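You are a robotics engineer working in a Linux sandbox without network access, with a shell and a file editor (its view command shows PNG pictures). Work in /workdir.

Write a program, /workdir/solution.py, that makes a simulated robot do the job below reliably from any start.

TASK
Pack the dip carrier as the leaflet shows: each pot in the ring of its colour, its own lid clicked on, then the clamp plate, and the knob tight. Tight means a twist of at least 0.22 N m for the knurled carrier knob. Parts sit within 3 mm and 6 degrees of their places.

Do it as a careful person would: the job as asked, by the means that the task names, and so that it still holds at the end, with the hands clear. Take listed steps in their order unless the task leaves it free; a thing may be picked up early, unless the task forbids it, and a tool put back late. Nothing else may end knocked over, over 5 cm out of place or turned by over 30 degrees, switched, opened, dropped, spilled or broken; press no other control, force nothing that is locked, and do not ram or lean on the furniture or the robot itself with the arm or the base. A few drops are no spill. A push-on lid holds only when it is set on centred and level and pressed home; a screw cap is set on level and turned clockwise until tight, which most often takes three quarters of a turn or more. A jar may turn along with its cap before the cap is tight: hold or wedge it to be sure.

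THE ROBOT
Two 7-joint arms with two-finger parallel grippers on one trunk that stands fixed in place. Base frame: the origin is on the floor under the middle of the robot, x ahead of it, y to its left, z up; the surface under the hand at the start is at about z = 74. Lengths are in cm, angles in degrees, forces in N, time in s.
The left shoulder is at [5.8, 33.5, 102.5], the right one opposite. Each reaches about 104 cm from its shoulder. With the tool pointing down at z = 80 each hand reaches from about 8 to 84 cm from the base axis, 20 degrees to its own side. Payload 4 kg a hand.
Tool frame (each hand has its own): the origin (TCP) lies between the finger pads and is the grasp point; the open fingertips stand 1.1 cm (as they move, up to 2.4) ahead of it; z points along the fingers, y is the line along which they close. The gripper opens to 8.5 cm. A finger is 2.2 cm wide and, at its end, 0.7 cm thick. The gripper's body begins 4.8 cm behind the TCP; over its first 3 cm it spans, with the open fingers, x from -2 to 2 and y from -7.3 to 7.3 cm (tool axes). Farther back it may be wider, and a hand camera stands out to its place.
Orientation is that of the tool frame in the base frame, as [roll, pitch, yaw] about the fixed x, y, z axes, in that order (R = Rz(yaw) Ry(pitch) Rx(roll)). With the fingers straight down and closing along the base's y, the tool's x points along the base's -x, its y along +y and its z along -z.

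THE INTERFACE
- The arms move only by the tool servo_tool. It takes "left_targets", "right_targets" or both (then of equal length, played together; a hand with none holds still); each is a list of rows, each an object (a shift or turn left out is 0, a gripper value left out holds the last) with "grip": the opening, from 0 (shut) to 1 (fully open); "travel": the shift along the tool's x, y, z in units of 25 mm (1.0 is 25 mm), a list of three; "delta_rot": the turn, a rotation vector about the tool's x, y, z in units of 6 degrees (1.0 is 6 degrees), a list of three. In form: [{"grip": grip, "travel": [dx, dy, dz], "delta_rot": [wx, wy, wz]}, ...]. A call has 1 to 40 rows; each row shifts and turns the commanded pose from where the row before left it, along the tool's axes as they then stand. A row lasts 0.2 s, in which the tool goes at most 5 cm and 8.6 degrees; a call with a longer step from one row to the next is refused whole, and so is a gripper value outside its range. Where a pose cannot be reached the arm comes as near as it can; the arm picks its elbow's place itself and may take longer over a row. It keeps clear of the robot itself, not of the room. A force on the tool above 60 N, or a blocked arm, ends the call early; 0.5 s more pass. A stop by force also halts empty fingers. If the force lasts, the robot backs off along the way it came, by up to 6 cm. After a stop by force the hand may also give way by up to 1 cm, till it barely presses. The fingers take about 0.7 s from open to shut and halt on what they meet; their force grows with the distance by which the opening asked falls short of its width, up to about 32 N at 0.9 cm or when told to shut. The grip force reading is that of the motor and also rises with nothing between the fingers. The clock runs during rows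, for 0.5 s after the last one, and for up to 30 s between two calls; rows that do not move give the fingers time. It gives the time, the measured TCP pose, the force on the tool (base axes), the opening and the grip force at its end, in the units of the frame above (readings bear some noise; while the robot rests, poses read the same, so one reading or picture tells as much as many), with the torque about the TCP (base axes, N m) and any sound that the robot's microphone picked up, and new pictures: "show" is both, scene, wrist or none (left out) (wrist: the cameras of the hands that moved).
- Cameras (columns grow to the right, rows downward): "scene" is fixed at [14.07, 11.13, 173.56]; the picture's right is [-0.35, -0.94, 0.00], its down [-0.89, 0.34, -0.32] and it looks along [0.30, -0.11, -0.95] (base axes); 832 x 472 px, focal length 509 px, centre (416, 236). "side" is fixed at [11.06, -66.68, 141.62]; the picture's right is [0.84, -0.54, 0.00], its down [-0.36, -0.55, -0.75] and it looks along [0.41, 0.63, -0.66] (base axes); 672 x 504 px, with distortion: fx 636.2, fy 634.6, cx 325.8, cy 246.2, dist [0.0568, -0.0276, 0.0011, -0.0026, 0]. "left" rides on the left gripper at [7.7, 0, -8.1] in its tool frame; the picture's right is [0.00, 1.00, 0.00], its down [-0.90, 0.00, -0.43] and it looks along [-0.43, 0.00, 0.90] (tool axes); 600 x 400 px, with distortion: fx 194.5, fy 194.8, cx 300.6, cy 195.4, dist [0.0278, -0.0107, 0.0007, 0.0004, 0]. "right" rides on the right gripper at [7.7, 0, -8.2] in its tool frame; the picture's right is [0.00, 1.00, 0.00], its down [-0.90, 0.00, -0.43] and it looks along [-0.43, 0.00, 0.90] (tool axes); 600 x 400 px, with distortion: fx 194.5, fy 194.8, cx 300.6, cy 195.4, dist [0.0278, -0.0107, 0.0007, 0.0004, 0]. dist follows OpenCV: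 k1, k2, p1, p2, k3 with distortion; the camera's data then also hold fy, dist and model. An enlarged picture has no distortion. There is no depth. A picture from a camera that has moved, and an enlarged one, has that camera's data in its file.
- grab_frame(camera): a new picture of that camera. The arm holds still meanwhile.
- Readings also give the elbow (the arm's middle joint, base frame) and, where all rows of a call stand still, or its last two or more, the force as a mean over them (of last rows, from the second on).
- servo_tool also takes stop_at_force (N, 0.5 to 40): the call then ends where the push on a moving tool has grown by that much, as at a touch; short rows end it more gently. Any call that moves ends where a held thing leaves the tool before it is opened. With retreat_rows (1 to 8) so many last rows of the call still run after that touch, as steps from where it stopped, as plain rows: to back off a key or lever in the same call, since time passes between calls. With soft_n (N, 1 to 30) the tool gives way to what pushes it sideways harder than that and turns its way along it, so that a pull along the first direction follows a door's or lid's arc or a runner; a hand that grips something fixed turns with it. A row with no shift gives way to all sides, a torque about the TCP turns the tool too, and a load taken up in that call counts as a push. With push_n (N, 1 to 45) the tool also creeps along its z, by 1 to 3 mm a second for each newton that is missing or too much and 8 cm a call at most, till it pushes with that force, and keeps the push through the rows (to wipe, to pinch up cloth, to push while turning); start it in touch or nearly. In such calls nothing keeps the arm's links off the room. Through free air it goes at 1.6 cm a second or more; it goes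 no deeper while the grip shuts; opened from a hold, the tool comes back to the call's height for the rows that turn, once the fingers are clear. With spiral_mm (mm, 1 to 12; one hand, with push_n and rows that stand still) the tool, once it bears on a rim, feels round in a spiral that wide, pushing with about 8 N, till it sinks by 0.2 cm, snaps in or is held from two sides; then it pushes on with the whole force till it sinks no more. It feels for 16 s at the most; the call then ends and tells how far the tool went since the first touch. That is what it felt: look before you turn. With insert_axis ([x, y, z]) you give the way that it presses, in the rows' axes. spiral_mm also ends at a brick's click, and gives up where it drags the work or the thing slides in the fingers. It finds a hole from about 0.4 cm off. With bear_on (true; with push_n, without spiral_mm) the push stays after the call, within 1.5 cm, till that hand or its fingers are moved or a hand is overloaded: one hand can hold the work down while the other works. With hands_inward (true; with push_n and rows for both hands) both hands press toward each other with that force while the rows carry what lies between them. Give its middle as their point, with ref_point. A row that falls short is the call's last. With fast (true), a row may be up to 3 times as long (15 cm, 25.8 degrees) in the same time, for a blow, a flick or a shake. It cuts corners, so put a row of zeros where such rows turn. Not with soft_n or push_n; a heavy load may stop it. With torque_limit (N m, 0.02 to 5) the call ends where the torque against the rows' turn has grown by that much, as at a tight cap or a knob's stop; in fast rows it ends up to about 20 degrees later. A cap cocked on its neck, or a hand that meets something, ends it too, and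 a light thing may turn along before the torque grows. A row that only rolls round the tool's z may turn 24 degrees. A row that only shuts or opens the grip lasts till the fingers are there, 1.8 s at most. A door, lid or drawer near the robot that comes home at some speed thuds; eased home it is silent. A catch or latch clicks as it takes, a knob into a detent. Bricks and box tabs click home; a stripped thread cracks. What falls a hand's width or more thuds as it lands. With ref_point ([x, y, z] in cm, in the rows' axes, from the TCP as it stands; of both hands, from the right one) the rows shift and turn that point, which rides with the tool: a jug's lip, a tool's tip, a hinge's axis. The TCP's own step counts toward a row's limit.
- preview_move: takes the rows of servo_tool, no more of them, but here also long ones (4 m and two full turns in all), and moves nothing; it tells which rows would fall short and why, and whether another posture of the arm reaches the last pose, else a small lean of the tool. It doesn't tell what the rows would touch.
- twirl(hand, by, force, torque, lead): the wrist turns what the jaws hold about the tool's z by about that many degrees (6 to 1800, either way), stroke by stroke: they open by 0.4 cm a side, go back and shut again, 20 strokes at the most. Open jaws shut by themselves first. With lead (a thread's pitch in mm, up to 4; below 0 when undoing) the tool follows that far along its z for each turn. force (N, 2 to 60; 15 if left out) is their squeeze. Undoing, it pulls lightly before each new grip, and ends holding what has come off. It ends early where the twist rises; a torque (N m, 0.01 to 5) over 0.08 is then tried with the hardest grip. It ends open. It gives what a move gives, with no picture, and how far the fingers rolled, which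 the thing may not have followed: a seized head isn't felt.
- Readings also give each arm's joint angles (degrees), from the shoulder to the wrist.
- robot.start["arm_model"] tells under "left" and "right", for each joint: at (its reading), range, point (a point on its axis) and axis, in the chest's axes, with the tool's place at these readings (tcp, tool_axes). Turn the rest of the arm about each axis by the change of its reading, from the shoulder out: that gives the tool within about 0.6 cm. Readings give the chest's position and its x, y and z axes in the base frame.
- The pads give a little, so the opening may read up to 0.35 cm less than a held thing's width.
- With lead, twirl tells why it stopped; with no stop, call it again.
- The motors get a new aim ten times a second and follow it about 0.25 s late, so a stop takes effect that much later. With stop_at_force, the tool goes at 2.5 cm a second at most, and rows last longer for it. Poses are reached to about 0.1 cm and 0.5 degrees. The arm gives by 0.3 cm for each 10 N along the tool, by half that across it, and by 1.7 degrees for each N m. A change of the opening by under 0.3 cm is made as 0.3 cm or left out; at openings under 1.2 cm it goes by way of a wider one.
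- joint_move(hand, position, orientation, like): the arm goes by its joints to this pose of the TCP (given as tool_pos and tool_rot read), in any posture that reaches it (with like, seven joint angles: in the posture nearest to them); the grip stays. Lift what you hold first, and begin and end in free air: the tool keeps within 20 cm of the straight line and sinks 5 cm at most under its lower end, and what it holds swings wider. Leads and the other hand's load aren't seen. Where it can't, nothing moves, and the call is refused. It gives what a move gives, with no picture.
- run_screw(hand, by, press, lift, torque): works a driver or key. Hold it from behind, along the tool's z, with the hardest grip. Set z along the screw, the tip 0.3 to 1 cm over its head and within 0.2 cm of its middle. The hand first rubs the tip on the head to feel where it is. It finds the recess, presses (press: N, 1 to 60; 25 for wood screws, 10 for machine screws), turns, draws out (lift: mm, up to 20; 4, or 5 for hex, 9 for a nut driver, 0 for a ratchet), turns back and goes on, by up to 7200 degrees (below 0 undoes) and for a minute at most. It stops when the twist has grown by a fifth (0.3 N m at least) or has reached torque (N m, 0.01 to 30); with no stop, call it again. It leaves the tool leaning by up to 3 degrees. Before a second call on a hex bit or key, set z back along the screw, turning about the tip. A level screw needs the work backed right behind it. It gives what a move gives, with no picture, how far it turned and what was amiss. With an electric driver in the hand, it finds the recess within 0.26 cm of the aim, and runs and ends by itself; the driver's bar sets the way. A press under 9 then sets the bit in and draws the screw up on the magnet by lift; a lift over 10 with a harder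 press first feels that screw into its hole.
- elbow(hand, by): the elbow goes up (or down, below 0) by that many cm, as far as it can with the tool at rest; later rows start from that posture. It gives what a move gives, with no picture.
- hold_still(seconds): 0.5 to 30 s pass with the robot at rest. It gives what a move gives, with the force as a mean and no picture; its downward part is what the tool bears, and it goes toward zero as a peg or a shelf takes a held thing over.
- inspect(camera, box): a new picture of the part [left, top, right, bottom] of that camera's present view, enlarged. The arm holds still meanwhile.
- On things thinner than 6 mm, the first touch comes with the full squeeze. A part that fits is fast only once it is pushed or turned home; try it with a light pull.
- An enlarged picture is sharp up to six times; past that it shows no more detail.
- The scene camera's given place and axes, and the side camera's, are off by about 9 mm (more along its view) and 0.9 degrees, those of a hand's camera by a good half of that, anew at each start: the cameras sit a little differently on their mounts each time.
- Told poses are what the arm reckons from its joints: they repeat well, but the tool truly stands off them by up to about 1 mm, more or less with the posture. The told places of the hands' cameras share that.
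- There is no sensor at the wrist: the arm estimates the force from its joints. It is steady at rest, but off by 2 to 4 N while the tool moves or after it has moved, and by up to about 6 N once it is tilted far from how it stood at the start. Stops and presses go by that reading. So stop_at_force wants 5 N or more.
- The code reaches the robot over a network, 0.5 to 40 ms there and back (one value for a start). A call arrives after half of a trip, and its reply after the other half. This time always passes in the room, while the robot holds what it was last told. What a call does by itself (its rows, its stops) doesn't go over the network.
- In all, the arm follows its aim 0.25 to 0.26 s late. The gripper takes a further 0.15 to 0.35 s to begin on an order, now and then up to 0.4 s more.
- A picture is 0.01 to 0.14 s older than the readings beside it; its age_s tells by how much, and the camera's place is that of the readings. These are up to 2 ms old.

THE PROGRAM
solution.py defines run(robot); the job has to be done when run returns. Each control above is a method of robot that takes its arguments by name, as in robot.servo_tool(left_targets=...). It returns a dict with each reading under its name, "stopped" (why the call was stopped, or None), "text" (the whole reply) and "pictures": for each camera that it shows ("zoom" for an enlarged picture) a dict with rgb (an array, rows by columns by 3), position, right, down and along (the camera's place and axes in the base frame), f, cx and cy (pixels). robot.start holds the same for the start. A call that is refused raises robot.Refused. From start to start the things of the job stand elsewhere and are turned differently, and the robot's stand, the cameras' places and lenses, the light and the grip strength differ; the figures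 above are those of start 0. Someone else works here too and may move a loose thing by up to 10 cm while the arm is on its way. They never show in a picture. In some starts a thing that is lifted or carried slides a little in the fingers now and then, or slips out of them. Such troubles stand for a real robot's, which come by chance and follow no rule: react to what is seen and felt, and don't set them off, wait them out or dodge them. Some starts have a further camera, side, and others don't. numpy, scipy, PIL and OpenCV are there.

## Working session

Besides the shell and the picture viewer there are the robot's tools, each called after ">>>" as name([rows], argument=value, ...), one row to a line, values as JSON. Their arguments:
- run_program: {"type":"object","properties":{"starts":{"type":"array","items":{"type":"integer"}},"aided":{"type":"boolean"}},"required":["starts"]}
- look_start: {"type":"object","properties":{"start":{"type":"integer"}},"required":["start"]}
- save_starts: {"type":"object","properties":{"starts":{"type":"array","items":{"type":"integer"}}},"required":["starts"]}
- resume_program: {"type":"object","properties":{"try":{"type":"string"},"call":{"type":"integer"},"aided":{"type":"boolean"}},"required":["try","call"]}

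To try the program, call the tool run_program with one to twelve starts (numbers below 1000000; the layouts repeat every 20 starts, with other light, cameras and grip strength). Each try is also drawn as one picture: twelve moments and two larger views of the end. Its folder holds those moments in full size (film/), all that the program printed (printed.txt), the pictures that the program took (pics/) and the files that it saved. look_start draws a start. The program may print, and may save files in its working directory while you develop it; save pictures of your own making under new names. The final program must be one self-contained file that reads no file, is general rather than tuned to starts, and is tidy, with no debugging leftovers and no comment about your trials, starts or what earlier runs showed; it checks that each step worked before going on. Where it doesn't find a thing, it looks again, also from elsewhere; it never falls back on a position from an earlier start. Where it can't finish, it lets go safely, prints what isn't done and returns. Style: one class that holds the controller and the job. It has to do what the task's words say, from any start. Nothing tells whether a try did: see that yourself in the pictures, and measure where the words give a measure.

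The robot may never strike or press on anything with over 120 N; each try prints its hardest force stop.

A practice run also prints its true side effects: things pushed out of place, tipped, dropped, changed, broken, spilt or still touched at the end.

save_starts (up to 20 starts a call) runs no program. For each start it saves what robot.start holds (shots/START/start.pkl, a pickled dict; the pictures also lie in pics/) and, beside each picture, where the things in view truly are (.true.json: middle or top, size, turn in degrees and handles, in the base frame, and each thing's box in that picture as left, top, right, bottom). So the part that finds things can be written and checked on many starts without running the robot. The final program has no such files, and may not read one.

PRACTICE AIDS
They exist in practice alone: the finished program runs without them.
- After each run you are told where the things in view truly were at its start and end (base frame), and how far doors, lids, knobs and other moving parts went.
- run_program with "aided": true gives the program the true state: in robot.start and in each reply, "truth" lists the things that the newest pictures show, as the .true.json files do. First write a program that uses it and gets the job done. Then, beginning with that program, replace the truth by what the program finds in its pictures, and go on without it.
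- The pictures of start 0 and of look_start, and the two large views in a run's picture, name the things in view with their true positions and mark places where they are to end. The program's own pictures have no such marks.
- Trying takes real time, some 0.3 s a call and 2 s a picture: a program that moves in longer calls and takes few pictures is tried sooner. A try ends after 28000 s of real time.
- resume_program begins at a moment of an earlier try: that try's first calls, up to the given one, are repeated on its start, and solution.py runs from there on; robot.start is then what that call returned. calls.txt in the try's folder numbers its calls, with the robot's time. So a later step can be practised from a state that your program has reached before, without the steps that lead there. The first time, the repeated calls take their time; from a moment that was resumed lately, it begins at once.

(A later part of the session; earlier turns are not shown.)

View /workdir/v/sc0.png

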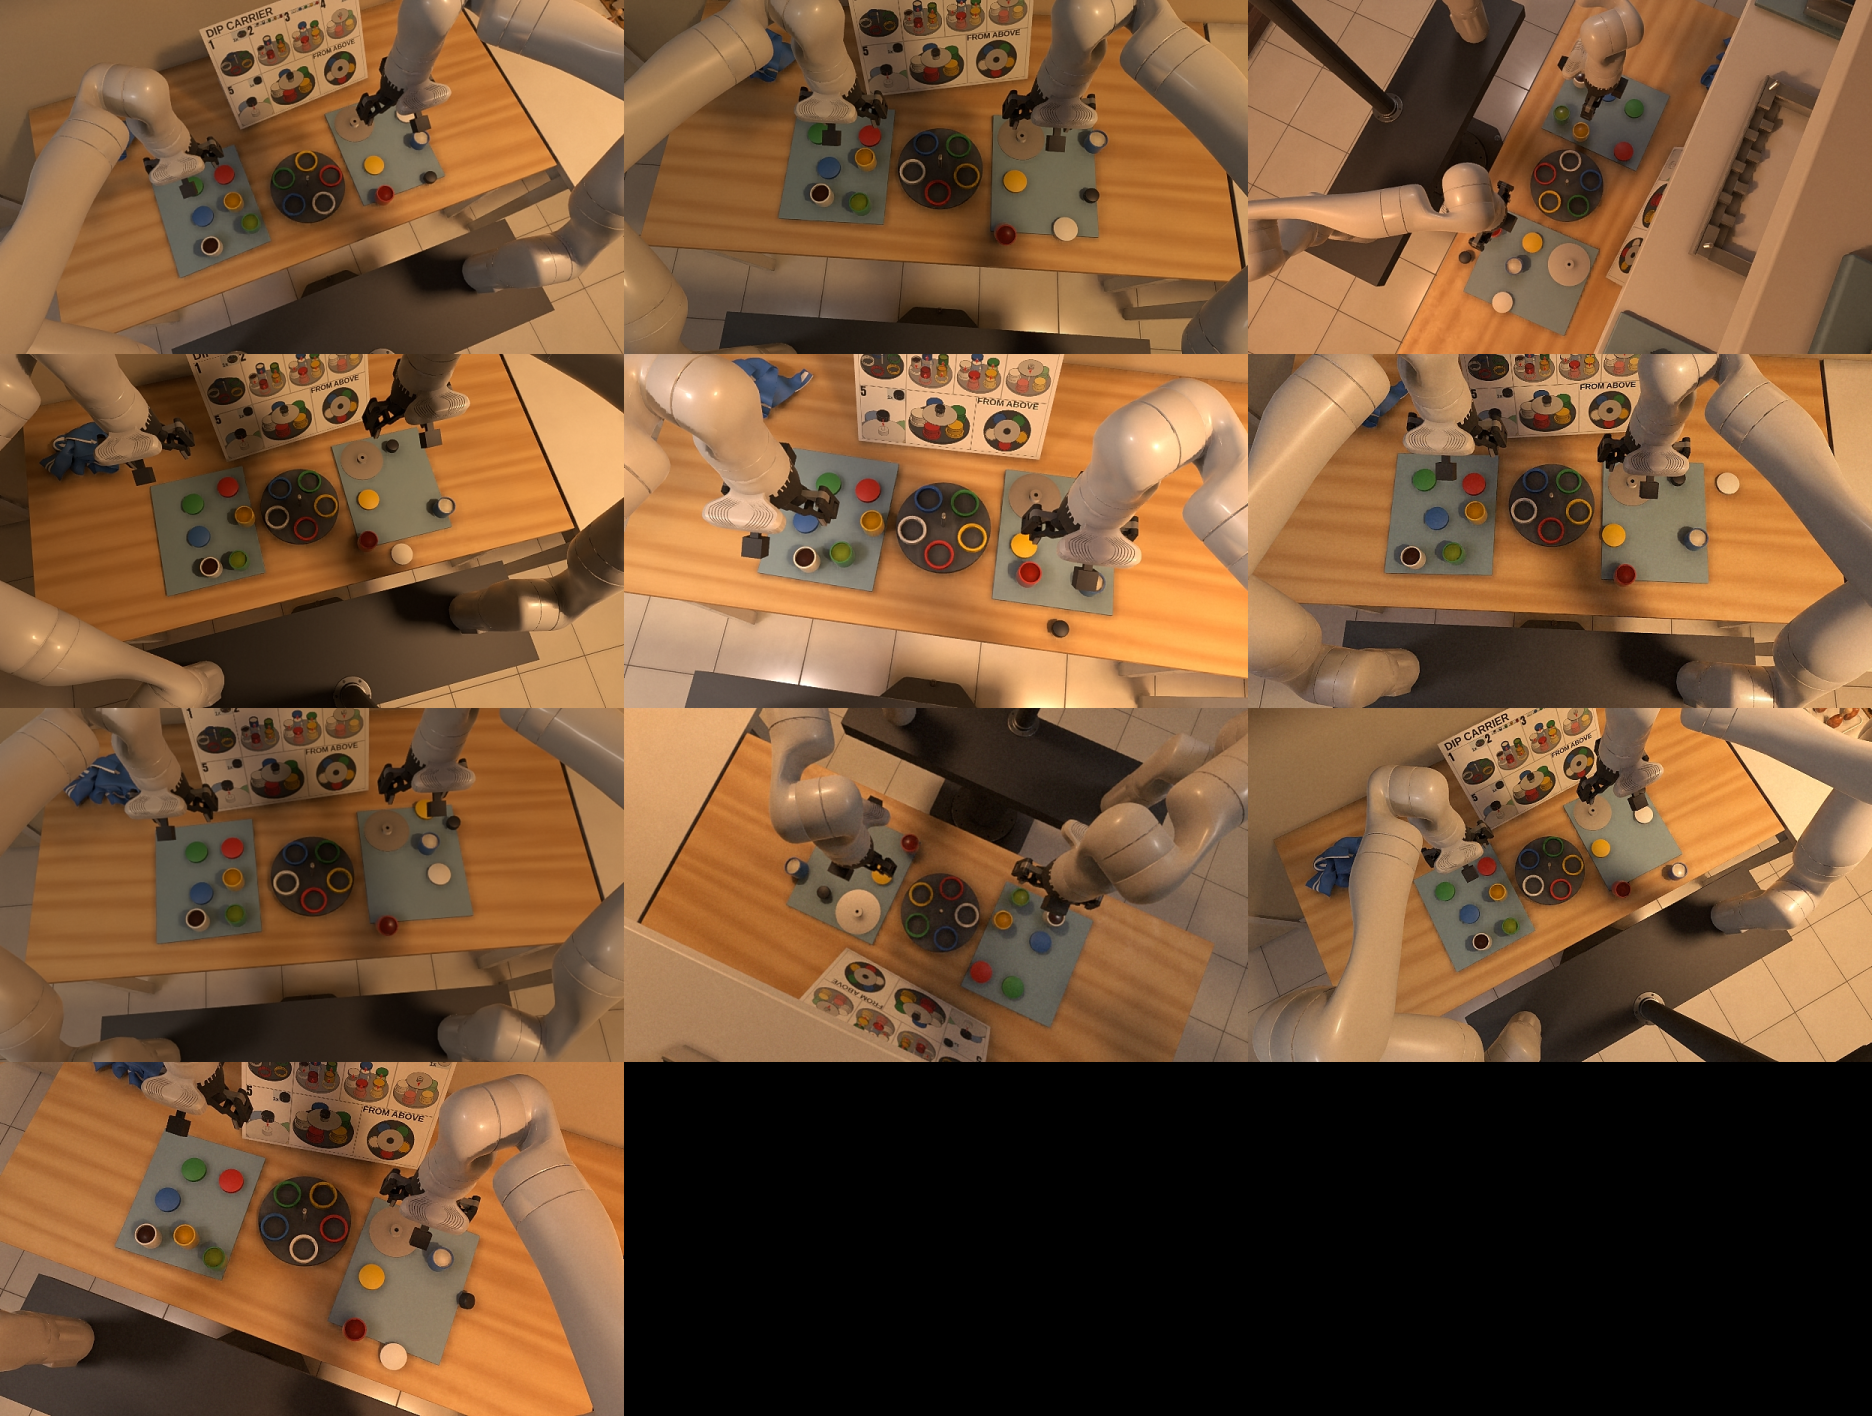

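View /workdir/v/sc1.png

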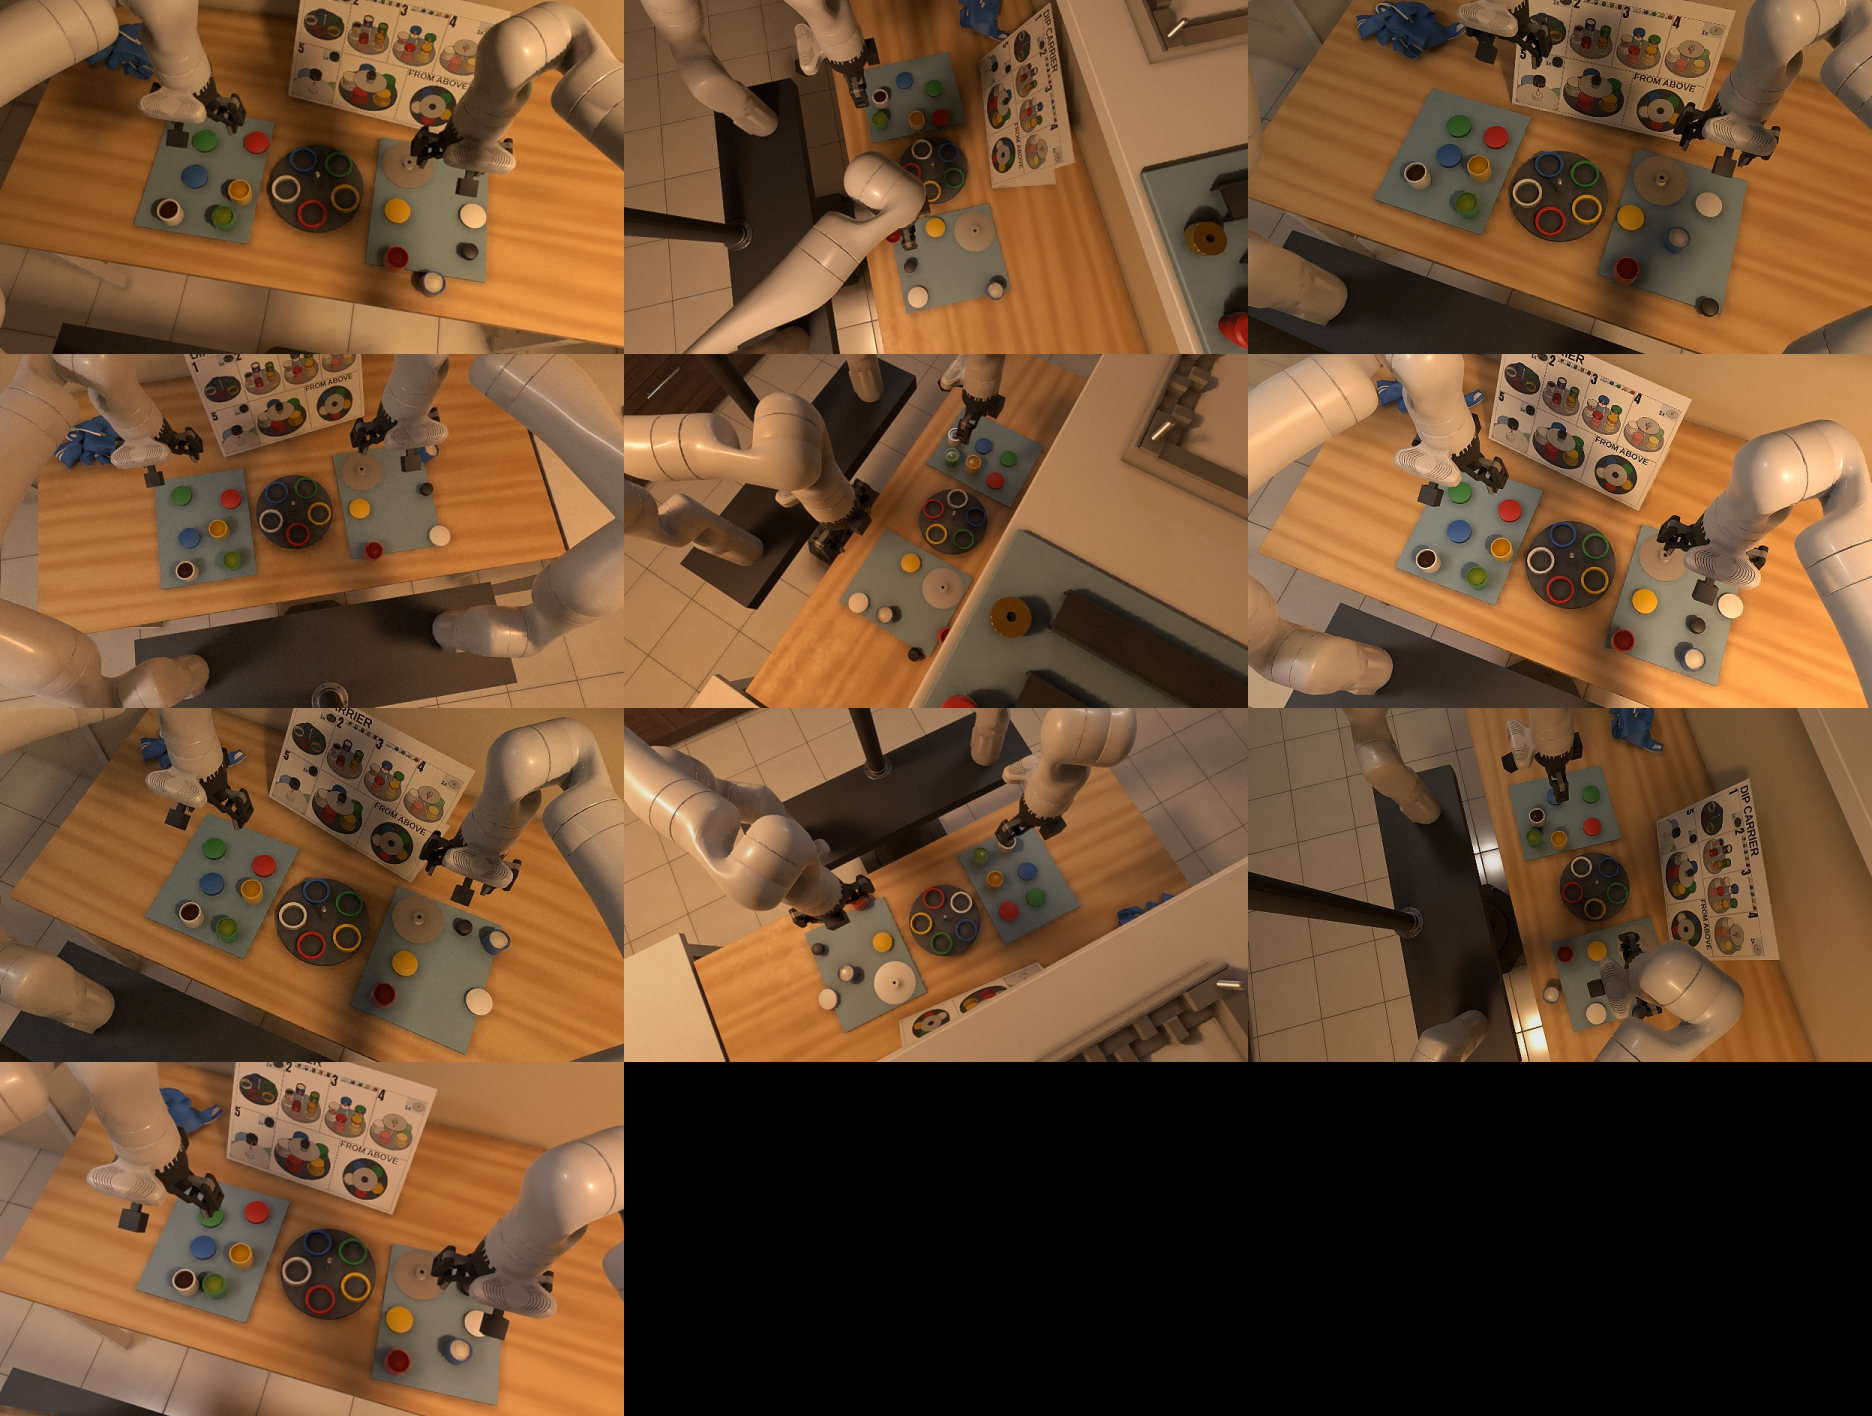

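```bash
cd /workdir; python3 -c "
import json,glob,pickle,numpy as np
for i in range(20):
    s=pickle.load(open(f'shots/{i}/start.pkl','rb'))
    T={}
    for f in glob.glob(f'shots/{i}/pics/*.true.json'):
        for t in json.load(open(f))['things']: T[t['name']]=t
    o=f'{i} '+('S ' if 'side' in s['pictures'] else '- ')
    for n,t in sorted(T.items(),key=lambda a:a[0].split()[-1]+a[0]):
        w=n.split(); a=w[0][0]+w[-1][0] if w[-1] in('pot','lid') else w[-1][:4]
        o+=f\"{a}({t['centre'][0]:.0f},{t['centre'][1]:.0f}\"
        if w[-1] in ('carrier','leaflet'): o+=f\" y{t['yaw']:.0f} z{t['foot_top_z'][0]}\"
        elif w[-1]!='board' and (t['tilt'] or t['foot_top_z'][0]!=74.8): o+=f\" t{t['tilt']} z{t['foot_top_z'][0]}\"
        o+=') '
    print(o)
"; grep -v '^==' all.txt | awk -F'[' '{print $1 $3}' | sed 's/].*//' | sort | uniq -c; grep '^==' all.txt | cut -d' ' -f3-6,10-12,24-
```

```text
0 S boar(48,-24) boar(47,28) carr(43,1 y1 z74.0) knob(34,-32) leaf(78,-7 y-85 z74.0) bl(45,30) gl(54,30) rl(54,22) wl(54,-34) yl(42,-19) plat(57,-18) bp(45,-33) gp(38,19) rp(33,-17) wp(36,30) yp(45,21) 
1 S boar(53,-24) boar(53,26) carr(53,1 y-91 z74.0) knob(47,-35) leaf(84,2 y-79 z74.0) bl(51,28) gl(60,32) rl(60,19) wl(39,-29) yl(50,-17) plat(62,-18) bp(61,-36) gp(42,19) rp(37,-15 t20 z73.6) wp(43,28) yp(53,19) 
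2 S boar(53,-24) boar(53,26) carr(52,1 y-91 z74.0) knob(35,-29 t0 z74.0) leaf(83,3 y-94 z74.0) bl(51,31) gl(60,30) rl(62,17) wl(50,-35) yl(50,-17) plat(62,-18) bp(48,-25) gp(42,19) rp(39,-18) wp(42,32) yp(49,17) 
3 S boar(43,-24) boar(43,26) carr(43,1 y-90 z74.0) knob(53,-27) leaf(71,-3 y-85 z74.0) bl(41,28) gl(50,28) rl(52,18) wl(24,-21 t0 z74.0) yl(40,-17) plat(52,-18) bp(33,-35) gp(32,19) rp(29,-13) wp(32,26) yp(43,15) 
4 S boar(54,-24) boar(52,26) carr(53,1 y-90 z74.0) knob(34,-25 t0 z74.0) bl(50,31) gl(59,28) rl(59,19) wl(56,-36) yl(51,-17) plat(62,-18) bp(44,-31) gp(43,21) rp(44,-18) wp(41,28) yp(51,16) 
5 S boar(43,-24) boar(43,27) carr(46,1 y-89 z74.0) knob(53,-29) leaf(74,1 y-84 z74.0) bl(41,28) gl(50,32) rl(50,20) wl(53,-42 t0 z74.0) yl(38,-14) plat(52,-18) bp(38,-33) gp(32,23) rp(29,-16) wp(31,32) yp(42,18) 
6 S boar(48,-29) boar(47,23) carr(46,-4 y-92 z74.0) knob(57,-40) leaf(77,1 y-85 z74.0) bl(43,24) gl(54,25) rl(55,16) wl(44,-35) yl(62,-34) plat(57,-24) bp(51,-33) gp(37,15) rp(32,-20 t17 z73.8) wp(36,24) yp(46,16) 
7 S boar(53,-24) boar(53,26) carr(53,1 y-90 z74.0) knob(61,-28) leaf(82,3 y-94 z74.0) bl(49,28) gl(62,26) rl(62,17) wl(45,-35) yl(50,-17) plat(62,-18) bp(58,-38 t17 z73.8) gp(41,18) rp(40,-14) wp(42,28) yp(48,16) 
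8 S boar(43,-19) boar(43,30) carr(42,6 y-90 z74.0) knob(51,-30) leaf(72,-3 y-88 z74.0) bl(41,32) gl(51,36) rl(52,22) wl(44,-27) yl(41,-10) plat(52,-14) bp(24,-27 t0 z74.0) gp(32,24) rp(27,-9 t17 z73.7) wp(32,32) yp(43,22) 
9 S boar(43,-29) boar(43,22) carr(47,-4 y1 z74.0) knob(42,-43 t39 z73.3) leaf(74,-2 y-81 z74.0) bl(41,26) gl(50,24) rl(50,15) wl(26,-31 t11 z73.9) yl(40,-22) plat(52,-24) bp(48,-35) gp(32,11) rp(28,-22) wp(32,26) yp(34,18) 
10 S boar(53,-24) boar(53,26) carr(53,1 y-90 z74.0) knob(43,-32) leaf(82,-10 y-97 z74.0) bl(51,28) gl(60,28) rl(61,16) wl(52,-33) yl(50,-17) plat(62,-18) bp(35,-25 t0 z74.0) gp(42,19) rp(39,-18) wp(41,31) yp(48,17) 
11 S boar(53,-20) boar(53,31) carr(54,6 y-91 z74.0) knob(42,-20) bl(52,36) gl(60,32) rl(60,22) wl(42,-28) yl(51,-11) plat(62,-14) bp(63,-31) gp(42,24) rp(39,-11) wp(43,31) yp(53,22) 
12 S boar(43,-29) boar(43,21) carr(41,-4 y-88 z74.0) knob(28,-39) leaf(71,-6 y-86 z74.0) bl(42,22) gl(50,23) rl(50,14) wl(49,-34) yl(41,-20) plat(52,-24) bp(39,-30) gp(32,13) rp(30,-22) wp(35,26) yp(41,14) 
13 S boar(43,-24) boar(43,26) carr(43,1 y-90 z74.0) knob(43,-35) leaf(75,-1 y-81 z74.0) bl(40,30) gl(52,31) rl(49,18) wl(30,-36 t1 z74.8) yl(41,-16) plat(52,-18) bp(54,-38 t18 z73.7) gp(32,19) rp(28,-17) wp(31,31) yp(40,22) 
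14 S boar(53,-19) boar(52,31) carr(54,6 y-89 z74.0) knob(64,-33 t36 z73.2) leaf(84,9 y-80 z74.0) bl(50,33) gl(59,33) rl(59,24) wl(43,-29) yl(50,-12) plat(62,-14) bp(52,-28) gp(44,23) rp(69,-24 t16 z73.8) wp(41,30) yp(51,24) 
15 S boar(43,-24) boar(43,26) carr(43,1 y-90 z74.0) knob(39,-30) leaf(73,10 y-97 z74.0) bl(41,28) gl(50,32) rl(50,19) wl(46,-36) yl(40,-17) plat(52,-19) bp(32,-30) gp(32,19) rp(30,-15) wp(32,31) yp(40,17) 
16 S boar(43,-29) boar(43,21) carr(43,-4 y-90 z74.0) knob(53,-33) leaf(74,-1 y-102 z74.0) bl(41,23) gl(49,27) rl(50,14) wl(39,-41) yl(40,-24) plat(52,-24) bp(52,-41) gp(32,14) rp(32,-22) wp(32,23) yp(42,13) 
17 S boar(48,-30) boar(47,21) carr(48,-4 y-90 z74.0) knob(39,-40) bl(46,24) gl(54,23) rl(54,14) wl(52,-43 t16 z74.0) yl(45,-23) plat(57,-24) bp(48,-35) gp(36,14) rp(32,-23 t16 z73.7) wp(36,23) yp(44,14) 
18 S boar(48,-29) boar(47,21) carr(50,-4 y-88 z74.0) knob(51,-41) leaf(79,-12 y-102 z74.0) bl(46,26) gl(56,24) rl(54,14) wl(40,-38) yl(45,-22) plat(57,-24) bp(30,-30 t0 z74.0) gp(36,14) rp(36,-20) wp(38,20) yp(43,12) 
19 S boar(50,-34) boar(53,17) carr(53,-9 y-90 z74.0) knob(57,-39) bl(51,19) gl(58,20) rl(62,10) wl(50,-42) yl(47,-26) plat(58,-28) bp(43,-38) gp(42,13) rp(38,-27) wp(42,19) yp(50,10) 
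     20     blue dip lid 5.5, 5.5, 1.1
     20     blue dip pot 4.7, 4.7, 4.0
     20     clamp plate 11.6, 11.6, 1.7
     16     dip carrier leaflet 42.0, 19.3, 26.5
     20     dip lid board 25.0, 30.0, 0.8
     20     dip pot board 25.0, 30.0, 0.8
     20     green dip lid 5.5, 5.5, 1.1
     20     green dip pot 4.7, 4.7, 4.0
     20     knurled carrier knob 3.4, 3.4, 2.5
     20     red dip lid 5.5, 5.5, 1.1
     20     red dip pot 4.7, 4.7, 4.0
     20     slate dip carrier 20.6, 20.6, 8.9
     20     white dip lid 5.5, 5.5, 1.1
     20     white dip pot 4.7, 4.7, 4.0
     20     yellow dip lid 5.5, 5.5, 1.1
     20     yellow dip pot 4.7, 4.7, 4.0
0 [48.23, 25.08, 99.36] [42.88, -16.55, 106.75] 14.07  11.13 173.56]
1 [51.39, 17.71, 101.79] [51.56, -17.16, 103.81] 16.91  -1.47 175.71]
2 [51.04, 18.71, 104.06] [42.95, -16.57, 107.05] 60.2  -20.15 211.85]
3 [47.9, 25.76, 106.05] [42.27, -18.09, 108.86] 10.2    7.88 173.49]
4 [40.51, 21.81, 108.54] [42.17, -18.39, 107.35] 18.56  -3.1  176.79]
5 [43.44, 15.01, 110.42] [43.66, -14.47, 105.67] 11.13  -1.02 182.72]
6 [50.24, 20.7, 101.46] [49.26, -22.98, 105.31] 10.44  -1.98 175.33]
7 [42.88, 16.67, 107.45] [51.57, -17.11, 102.27] 59.91   1.   178.12]
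8 [49.08, 23.25, 100.91] [44.86, -10.23, 107.65] 19.16  14.58 179.08]
9 [52.34, 14.47, 102.04] [48.75, -24.02, 100.64] 20.7  -13.76 175.6 ]
10 [50.37, 20.34, 101.8] [49.92, -21.4, 101.18] 13.25  -2.7  171.79]
11 [41.88, 18.91, 111.0] [44.96, -9.48, 103.9] 49.99 -19.7  179.4 ]
12 [53.55, 9.31, 101.61] [46.28, -28.52, 101.53]  2.55 -15.95 171.43]
13 [48.67, 24.2, 104.35] [42.53, -17.49, 109.98] 12.67   2.04 178.96]
14 [50.25, 20.56, 102.14] [42.71, -16.99, 110.26] 67.34 -26.22 174.16]
15 [41.48, 19.76, 108.71] [41.55, -19.73, 109.58] 14.88  -5.73 178.02]
16 [42.59, 17.31, 105.96] [48.12, -25.23, 104.87]  8.16 -15.32 176.85]
17 [42.75, 16.82, 110.49] [39.92, -22.78, 110.82] 57.71 -10.7  179.22]
18 [43.0, 16.33, 107.04] [47.29, -26.78, 107.16] 34.29 -19.42 177.91]
19 [44.01, 13.2, 110.55] [44.11, -31.73, 107.74] 15.23 -13.44 173.93]
```

```bash
cd /workdir; cat > lib.py <<'EOF'
import numpy as np, cv2, pickle, json
from scipy.spatial.transform import Rotation as Rot
def down(yaw=0.0):
    return Rot.from_euler('z',yaw,degrees=True).as_matrix()@np.diag([-1.,1.,-1.])
class Bot:
    def __init__(s,robot):
        s.r=robot; s.last=robot.start; s.n=0
    def pose(s,h):
        return np.array(s.last[h+'_tool_pos'],float),Rot.from_euler('xyz',s.last[h+'_tool_rot'],degrees=True).as_matrix()
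    def rows(s,h,p,R=None,grip=None,step=4.0,ang=8.0):
        p0,R0=s.pose(h)
        if R is None: R=R0
        rv=Rot.from_matrix(R0.T@R).as_rotvec(degrees=True)
        d=np.array(p,float)-p0
        n=max(1,int(np.ceil(max(np.linalg.norm(d)/step,np.linalg.norm(rv)/ang))))
        out=[];Rc=R0
        for i in range(n):
            row={'travel':list(map(float,Rc.T@d/n/2.5)),'delta_rot':list(map(float,rv/n/6))}
            if grip is not None: row['grip']=float(grip)
            out.append(row); Rc=Rc@Rot.from_rotvec(rv/n,degrees=True).as_matrix()
        return out
    def servo(s,h,rows,**k):
        s.last=s.r.servo_tool(**{h+'_targets':rows},**k); s.rep(h); return s.last
    def rep(s,h):
        l=s.last
        print(h,'t',l['time_s'],l[h+'_tool_pos'],l[h+'_tool_rot'],'F',l[h+'_force'],'M',l[h+'_moment'],'w',l[h+'_gripper_width'],l[h+'_finger_force'],'stop',l['stopped'],{k:v for k,v in l.items() if not k.startswith(('left_','right_','chest')) and k not in('text','pictures','time_s','stopped','truth')})
    def go(s,h,p,R=None,grip=None,step=4.0,ang=8.0,**k):
        return s.servo(h,s.rows(h,p,R,grip,step,ang),**k)
    def grip(s,h,g,**k):
        return s.servo(h,[{'grip':float(g)}],**k)
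    def pic(s,cam,box=None):
        if box is None: r=s.r.grab_frame(camera=cam); return r['pictures'][cam]
        r=s.r.inspect(camera=cam,box=list(box)); return r['pictures']['zoom']
EOF
cat > t1.py <<'EOF'
def run(robot):
    b=Bot(robot)
    r=robot.inspect(camera='side',box=[350,10,650,310]); print(r['text']); print({k:v for k,v in r['pictures']['zoom'].items() if k!='rgb'}, r['pictures']['zoom']['rgb'].shape)
    b.pic('side',[350,10,520,150]); b.pic('side',[480,60,650,200]); b.pic('side',[350,120,560,300])
    b.pic('side',[190,190,340,310]); b.pic('side',[230,240,540,480]); b.pic('side',[120,120,300,240])
    r=b.go('right',[45,1,92],down(0),show='wrist'); print(r['text'])
    r=robot.inspect(camera='right',box=[150,50,450,250]); print({k:v for k,v in r['pictures']['zoom'].items() if k!='rgb'}, r['pictures']['zoom']['rgb'].shape)
    b.go('right',[43.4,1,87],down(0),show='wrist')
    b.pic('right',[200,120,400,260])
    b.go('right',[56.6,-18.5,90],down(0))
    b.go('right',[56.6,-18.5,82],down(0),show='wrist')
    b.pic('right',[200,120,400,260])
    b.go('right',[42.5,-18.6,82],down(0),show='wrist')
    b.pic('right',[200,120,400,260])
    b.go('right',[33.2,-17.3,84],down(0),show='wrist')
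    b.pic('right',[200,120,400,260])
    b.go('right',[33.6,-31.5,82],down(0),show='wrist')
    b.pic('right',[200,120,400,260])
    b.go('right',[33.6,-31.5,92],down(0))
    for g in (0.8,0.65,0.55,0.4,0.2,0):
        b.grip('right',g,show='wrist')
EOF
cat lib.py t1.py > solution.py
```

```text
(no output)
```

>>> run_program(starts=[0])

```text
start 0: the program ran to its end; ended at 20 s after 27 calls; force stops 0; side effects: none; picture: runs/002_start0/film.png
truly, at the start (base frame, cm): slate dip carrier middle [43.4, 0.9, 78.5], turned 1.0 degrees; red dip pot middle [33.2, -17.3, 76.8], turned 67.0 degrees; yellow dip pot middle [45.4, 21.1, 76.8], turned 92.0 degrees; green dip pot middle [38.3, 18.6, 76.8], turned 64.0 degrees; blue dip pot middle [44.6, -33.4, 76.8], turned -136.0 degrees; white dip pot middle [36.1, 29.8, 76.8], turned 92.0 degrees; clamp plate middle [56.6, -18.5, 75.6], turned 90.0 degrees; red dip lid middle [54.4, 21.5, 75.3], turned 92.0 degrees; yellow dip lid middle [42.5, -18.6, 75.3], turned -17.0 degrees; green dip lid middle [54.1, 30.5, 75.3], turned 92.0 degrees; blue dip lid middle [45.1, 30.1, 75.3], turned 92.0 degrees; white dip lid middle [54.0, -33.8, 75.3], turned 31.0 degrees; knurled carrier knob middle [33.6, -31.5, 76.0], turned 54.0 degrees; dip pot board middle [47.2, 28.2, 74.4], turned -88.0 degrees; dip lid board middle [47.8, -24.0, 74.4], turned -90.0 degrees; dip carrier leaflet middle [77.8, -6.9, 87.3], turned -85.0 degrees
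truly, at the end (base frame, cm): slate dip carrier middle [43.4, 0.9, 78.5], turned 1.0 degrees; red dip pot middle [33.2, -17.3, 76.8], turned 67.0 degrees; yellow dip pot middle [45.4, 21.1, 76.8], turned 92.0 degrees; green dip pot middle [38.3, 18.6, 76.8], turned 64.0 degrees; blue dip pot middle [44.6, -33.4, 76.8], turned -136.0 degrees; white dip pot middle [36.1, 29.8, 76.8], turned 92.0 degrees; clamp plate middle [56.6, -18.5, 75.6], turned 90.0 degrees; red dip lid middle [54.4, 21.5, 75.3], turned 92.0 degrees; yellow dip lid middle [42.5, -18.6, 75.3], turned -17.0 degrees; green dip lid middle [54.1, 30.5, 75.3], turned 92.0 degrees; blue dip lid middle [45.1, 30.1, 75.3], turned 92.0 degrees; white dip lid middle [54.0, -33.8, 75.3], turned 31.0 degrees; knurled carrier knob middle [33.6, -31.5, 76.0], turned 54.0 degrees; dip lid board middle [47.8, -24.0, 74.4], turned -90.0 degrees; dip pot board middle [47.2, 28.2, 74.4], turned -88.0 degrees
036]), 'f': 388.6, 'cx': 301.3, 'cy': 287.1, 'age_s': 0.107} (396, 600, 3)
right t 3.3 [43.49, 1.03, 87.08] [-179.9, 0.0, 180.0] F [-0.9, 0.4, 2.1] M [-0.08, -0.02, 0.06] w 8.53 0.0 stop None {"right joints allow a turn about the tool's z of": [360.0, -80.0]}
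right t 5.1 [56.61, -18.6, 89.9] [179.8, -0.2, -179.9] F [-0.3, -2.2, -0.2] M [0.32, 0.1, 0.07] w 8.53 0.1 stop None {"right joints allow a turn about the tool's z of": [360.0, -50.0]}
right t 6.0 [56.61, -18.41, 81.95] [-179.9, -0.1, -179.9] F [0.2, -1.1, 1.5] M [0.1, 0.05, -0.04] w 8.53 0.0 stop None {"right joints allow a turn about the tool's z of": [360.0, -60.0]}
right t 7.6 [42.43, -18.62, 81.96] [-179.9, 0.3, 180.0] F [-1.1, -0.4, 0.2] M [0.11, 0.0, 0.17] w 8.53 0.1 stop None {"right joints allow a turn about the tool's z of": [360.0, -80.0]}
right t 8.8 [33.21, -17.29, 83.99] [-180.0, 0.2, 179.9] F [0.3, -0.9, -0.4] M [0.19, 0.15, 0.03] w 8.53 0.1 stop None {"right joints allow a turn about the tool's z of": [360.0, -100.0]}
right t 10.9 [33.69, -31.35, 81.98] [180.0, -0.1, 179.9] F [0.8, -0.4, 0.0] M [-0.03, 0.17, -0.01] w 8.53 0.0 stop None {"right joints allow a turn about the tool's z of": [360.0, -80.0]}
right t 12.9 [33.58, -31.61, 91.97] [179.9, -0.1, 179.9] F [0.4, -2.1, -0.7] M [0.35, 0.2, 0.12] w 8.53 0.1 stop None {"right joints allow a turn about the tool's z of": [350.0, -90.0]}
right t 14.0 [33.57, -31.61, 91.96] [179.9, -0.1, 179.9] F [0.5, -2.2, -0.7] M [0.36, 0.21, 0.11] w 6.85 0.0 stop None {"right joints allow a turn about the tool's z of": [350.0, -90.0]}
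right t 15.2 [33.57, -31.61, 91.96] [179.9, -0.1, 179.9] F [0.5, -2.2, -0.7] M [0.37, 0.22, 0.11] w 5.53 0.0 stop None {"right joints allow a turn about the tool's z of": [350.0, -90.0]}
right t 16.3 [33.57, -31.61, 91.96] [179.9, -0.1, 179.9] F [0.4, -2.2, -0.7] M [0.37, 0.21, 0.11] w 4.72 0.1 stop None {"right joints allow a turn about the tool's z of": [350.0, -90.0]}
right t 17.5 [33.57, -31.61, 91.96] [179.9, -0.1, 179.9] F [0.4, -2.2, -0.7] M [0.36, 0.22, 0.12] w 3.45 0.1 stop None {"right joints allow a turn about the tool's z of": [350.0, -90.0]}
right t 18.6 [33.57, -31.61, 91.97] [179.9, -0.1, 179.9] F [0.4, -2.2, -0.7] M [0.36, 0.21, 0.11] w 1.73 0.1 stop None {"right joints allow a turn about the tool's z of": [350.0, -90.0]}
right t 19.8 [33.57, -31.61, 91.96] [179.9, -0.1, 179.9] F [0.5, -2.1, -0.7] M [0.35, 0.22, 0.13] w 0.0 23.3 stop None {"right joints allow a turn about the tool's z of": [350.0, -90.0]}
```

```bash
cd /workdir; ls runs/002_start0 runs/002_start0/pics; head -c 3500 runs/002_start0/printed.txt; cat runs/002_start0/calls.txt
```

```text
runs/002_start0:
calls.txt
film
film.png
pics
printed.txt
solution.py

runs/002_start0/pics:
000_left.json
000_left.png
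000_right.json
000_right.png
000_scene.json
000_scene.png
000_side.json
000_side.png
001_zoom.json
001_zoom.png
002_zoom.json
002_zoom.png
003_zoom.json
003_zoom.png
004_zoom.json
004_zoom.png
005_zoom.json
005_zoom.png
006_zoom.json
006_zoom.png
007_zoom.json
007_zoom.png
008_right.json
008_right.png
009_zoom.json
009_zoom.png
010_right.json
010_right.png
011_zoom.json
011_zoom.png
014_right.json
014_right.png
015_zoom.json
015_zoom.png
016_right.json
016_right.png
017_zoom.json
017_zoom.png
018_right.json
018_right.png
019_zoom.json
019_zoom.png
020_right.json
020_right.png
022_zoom.json
022_zoom.png
024_right.json
024_right.png
025_right.json
025_right.png
026_right.json
026_right.png
028_right.json
028_right.png
029_right.json
029_right.png
030_right.json
030_right.png
1.69 times; it has an f, cx and cy of its own
{'position': array([ 11.06, -66.68, 141.62]), 'right': array([ 0.8393, -0.5437,  0.    ]), 'down': array([-0.3569, -0.551 , -0.7544]), 'along': array([ 0.4101,  0.6331, -0.6565]), 'f': 1074.7, 'cx': 92.1, 'cy': 397.5, 'age_s': 0.115} (506, 672, 3)
right t 2.3 [44.93, 1.0, 91.96] [-179.9, -0.1, 180.0] F [0.8, -0.4, 0.4] M [-0.01, 0.18, -0.05] w 8.53 0.0 stop None {"right joints allow a turn about the tool's z of": [360.0, -80.0]}
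time_s: 2.3
left_tool_pos: [48.23, 25.08, 99.36]
left_tool_rot: [179.9, 0.2, 180.0]
left_force: [0.2, -0.1, -0.2]
left_moment: [0.0, 0.04, -0.02]
left_gripper_width: 8.53
left_finger_force: 0.1
left_joint angles: [-22.1, 26.5, -48.6, 92.0, 20.9, 70.8, 149.6]
left_elbow: [22.71, 40.6, 140.29]
right_tool_pos: [44.93, 1.0, 91.96]
right_tool_rot: [-179.9, -0.1, 180.0]
right_force: [0.8, -0.4, 0.4]
right_moment: [-0.01, 0.18, -0.05]
right_gripper_width: 8.53
right_finger_force: 0.0
right_joint angles: [18.9, 40.5, -39.6, 81.6, 26.7, 67.5, 118.0]
right_elbow: [31.81, -24.89, 134.7]
right joints allow a turn about the tool's z of: [360.0, -80.0]
chest position: [-0.01, 0.01, 102.47]
chest axes: [[1.0, 0.0001, 0.0], [-0.0001, 1.0, 0.0], [0.0, 0.0, 1.0]]
{'position': array([ 37.34,   1.07, 100.07]), 'right': array([ 4.0e-04,  1.0e+00, -2.5e-03]), 'down': array([9.036e-01, 7.000e-04, 4.284e-01]), 'along': array([ 0.4284, -0.0025, -0.9036]), 'f': 388.6, 'cx': 301.3, 'cy': 287.1, 'age_s': 0.107} (396, 600, 3)
right t 3.3 [43.49, 1.03, 87.08] [-179.9, 0.0, 180.0] F [-0.9, 0.4, 2.1] M [-0.08, -0.02, 0.06] w 8.53 0.0 stop None {"right joints allow a turn about the tool's z of": [360.0, -80.0]}
right t 5.1 [56.61, -18.6, 89.9] [179.8, -0.2, -179.9] F [-0.3, -2.2, -0.2] M [0.32, 0.1, 0.07] w 8.53 0.1 stop None {"right joints allow a turn about the tool's z of": [360.0, -50.0]}
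right t 6.0 [56.61, -18.41, 81.95] [-179.9, -0.1, -179.9] F [0.2, -1.1, 1.5] M [0.1, 0.05, -0.04] w 8.53 0.0 stop None {"right joints allow a turn about the tool's z of": [360.0, -60.0]}
right t 7.6 [42.43, -18.62, 81.96] [-179.9, 0.3, 180.0] F [-1.1, -0.4, 0.2] M [0.11, 0.0, 0.17] w 8.53 0.1 stop None {"right joints allow a turn about the tool's z of": [360.0, -80.0]}
right t 8.8 [33.21, -17.29, 83.99] [-180.0, 0.2, 179.9] F [0.3, -0.9, -0.4] M [0.19, 0.15, 0.03] w 8.53 0.1 stop None {"right joints allow a turn about the tool's z of": [360.0, -100.0]}
right t 10.9 [33.69, -31.35, 81.98] [180.0, -0.1, 179.9] F [0.8, -0.4, 0.0] M [-0.03, 0.17, -0.01] w 8.53 0.0 stop None {"right joints allow a turn about the tool's z of": [360.0, -80.0]}
right t 12.9 [33.58, -31.61, 91.97] [179.9, -0.1, 179.9] F [0.4, -2.1, -0.7] M [0.35, 0.2, 0.12] w 8.53 0.1 stop None {"right joints allow a turn about the tool's z of": [350.0, -90.0]}
right t 14.0 [33.57, -31.61, 91.96] [179.9, -0.1, 179.9] F [0.5, -2.2, -0.7] M [0.36, 0.21, 0.11] w 6.85 0.0 stop None {"right joints allow a turn about the tool's z of": [350.0, -90.0]}
right t 15.2 [33.57, -31.61, 91.96] [179.9, -0.1, 179.9] F [0.5, -2.2, -0.7] M [0.37, 0.22, 0.11] w 5.53 0.0 stop None {"right joints allow a turn about the tool's z of": [350.0, -90.0]}
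right t 16.3 [33.57, -31.61, 91.96] [179.9, -0.1, 179.9] F [0.4, -2.2, -0.7] M [0.37, 0.21, 0.11] w 4.72 0.1 stop None {"right joints allow a turn about the tool's z of": [350.0, -90.0]}
right t 17.5 [33.57, -31.61, 91.96] [179.9, -0.1, 179.9] F [0.4, -2.2, -0.7] M [0.36, 0.22, 0.12] w 3.45 0.1 stop None {"right joints allow a tu1 0.1 s inspect
2 0.1 s inspect
3 0.2 s inspect
4 0.2 s inspect
5 0.3 s inspect
6 0.3 s inspect
7 0.4 s inspect
8 2.3 s servo_tool
9 2.3 s inspect
10 3.3 s servo_tool
11 3.3 s inspect
12 5.1 s servo_tool
13 6.0 s servo_tool
14 6.1 s inspect
15 7.6 s servo_tool
16 7.6 s inspect
17 8.8 s servo_tool
18 8.8 s inspect
19 10.9 s servo_tool
20 11.0 s inspect
21 12.9 s servo_tool
22 14.0 s servo_tool
23 15.2 s servo_tool
24 16.3 s servo_tool
25 17.5 s servo_tool
26 18.6 s servo_tool
27 19.8 s servo_tool
```

```bash
cd /workdir; cat > mont.py <<'EOF'
import sys,cv2,numpy as np
def mont(files,out,cols=3,w=640,h=480):
    ims=[]
    for f in files:
        im=cv2.imread(f) if isinstance(f,str) else f
        s=min(w/im.shape[1],h/im.shape[0]); im=cv2.resize(im,None,fx=s,fy=s,interpolation=cv2.INTER_AREA if s<1 else cv2.INTER_CUBIC)
        c=np.zeros((h,w,3),np.uint8); c[:im.shape[0],:im.shape[1]]=im[:h,:w]
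        if isinstance(f,str): cv2.putText(c,f.split('/')[-1],(4,14),0,.5,(0,255,255),1)
        ims.append(c)
    while len(ims)%cols: ims.append(ims[0]*0)
    cv2.imwrite(out,np.vstack([np.hstack(ims[i:i+cols]) for i in range(0,len(ims),cols)]))
if __name__=='__main__':
    mont(sys.argv[5:],sys.argv[1],int(sys.argv[2]),int(sys.argv[3]),int(sys.argv[4]))
EOF
P=runs/002_start0/pics; python3 mont.py v/a.png 3 672 520 $P/00[2-7]_zoom.png; python3 mont.py v/b.png 3 600 400 $P/008_right.png $P/009_zoom.png $P/010_right.png $P/011_zoom.png $P/014_right.png $P/015_zoom.png $P/016_right.png $P/017_zoom.png $P/018_right.png $P/019_zoom.png $P/020_right.png $P/022_zoom.png
```

```text
(no output)
```

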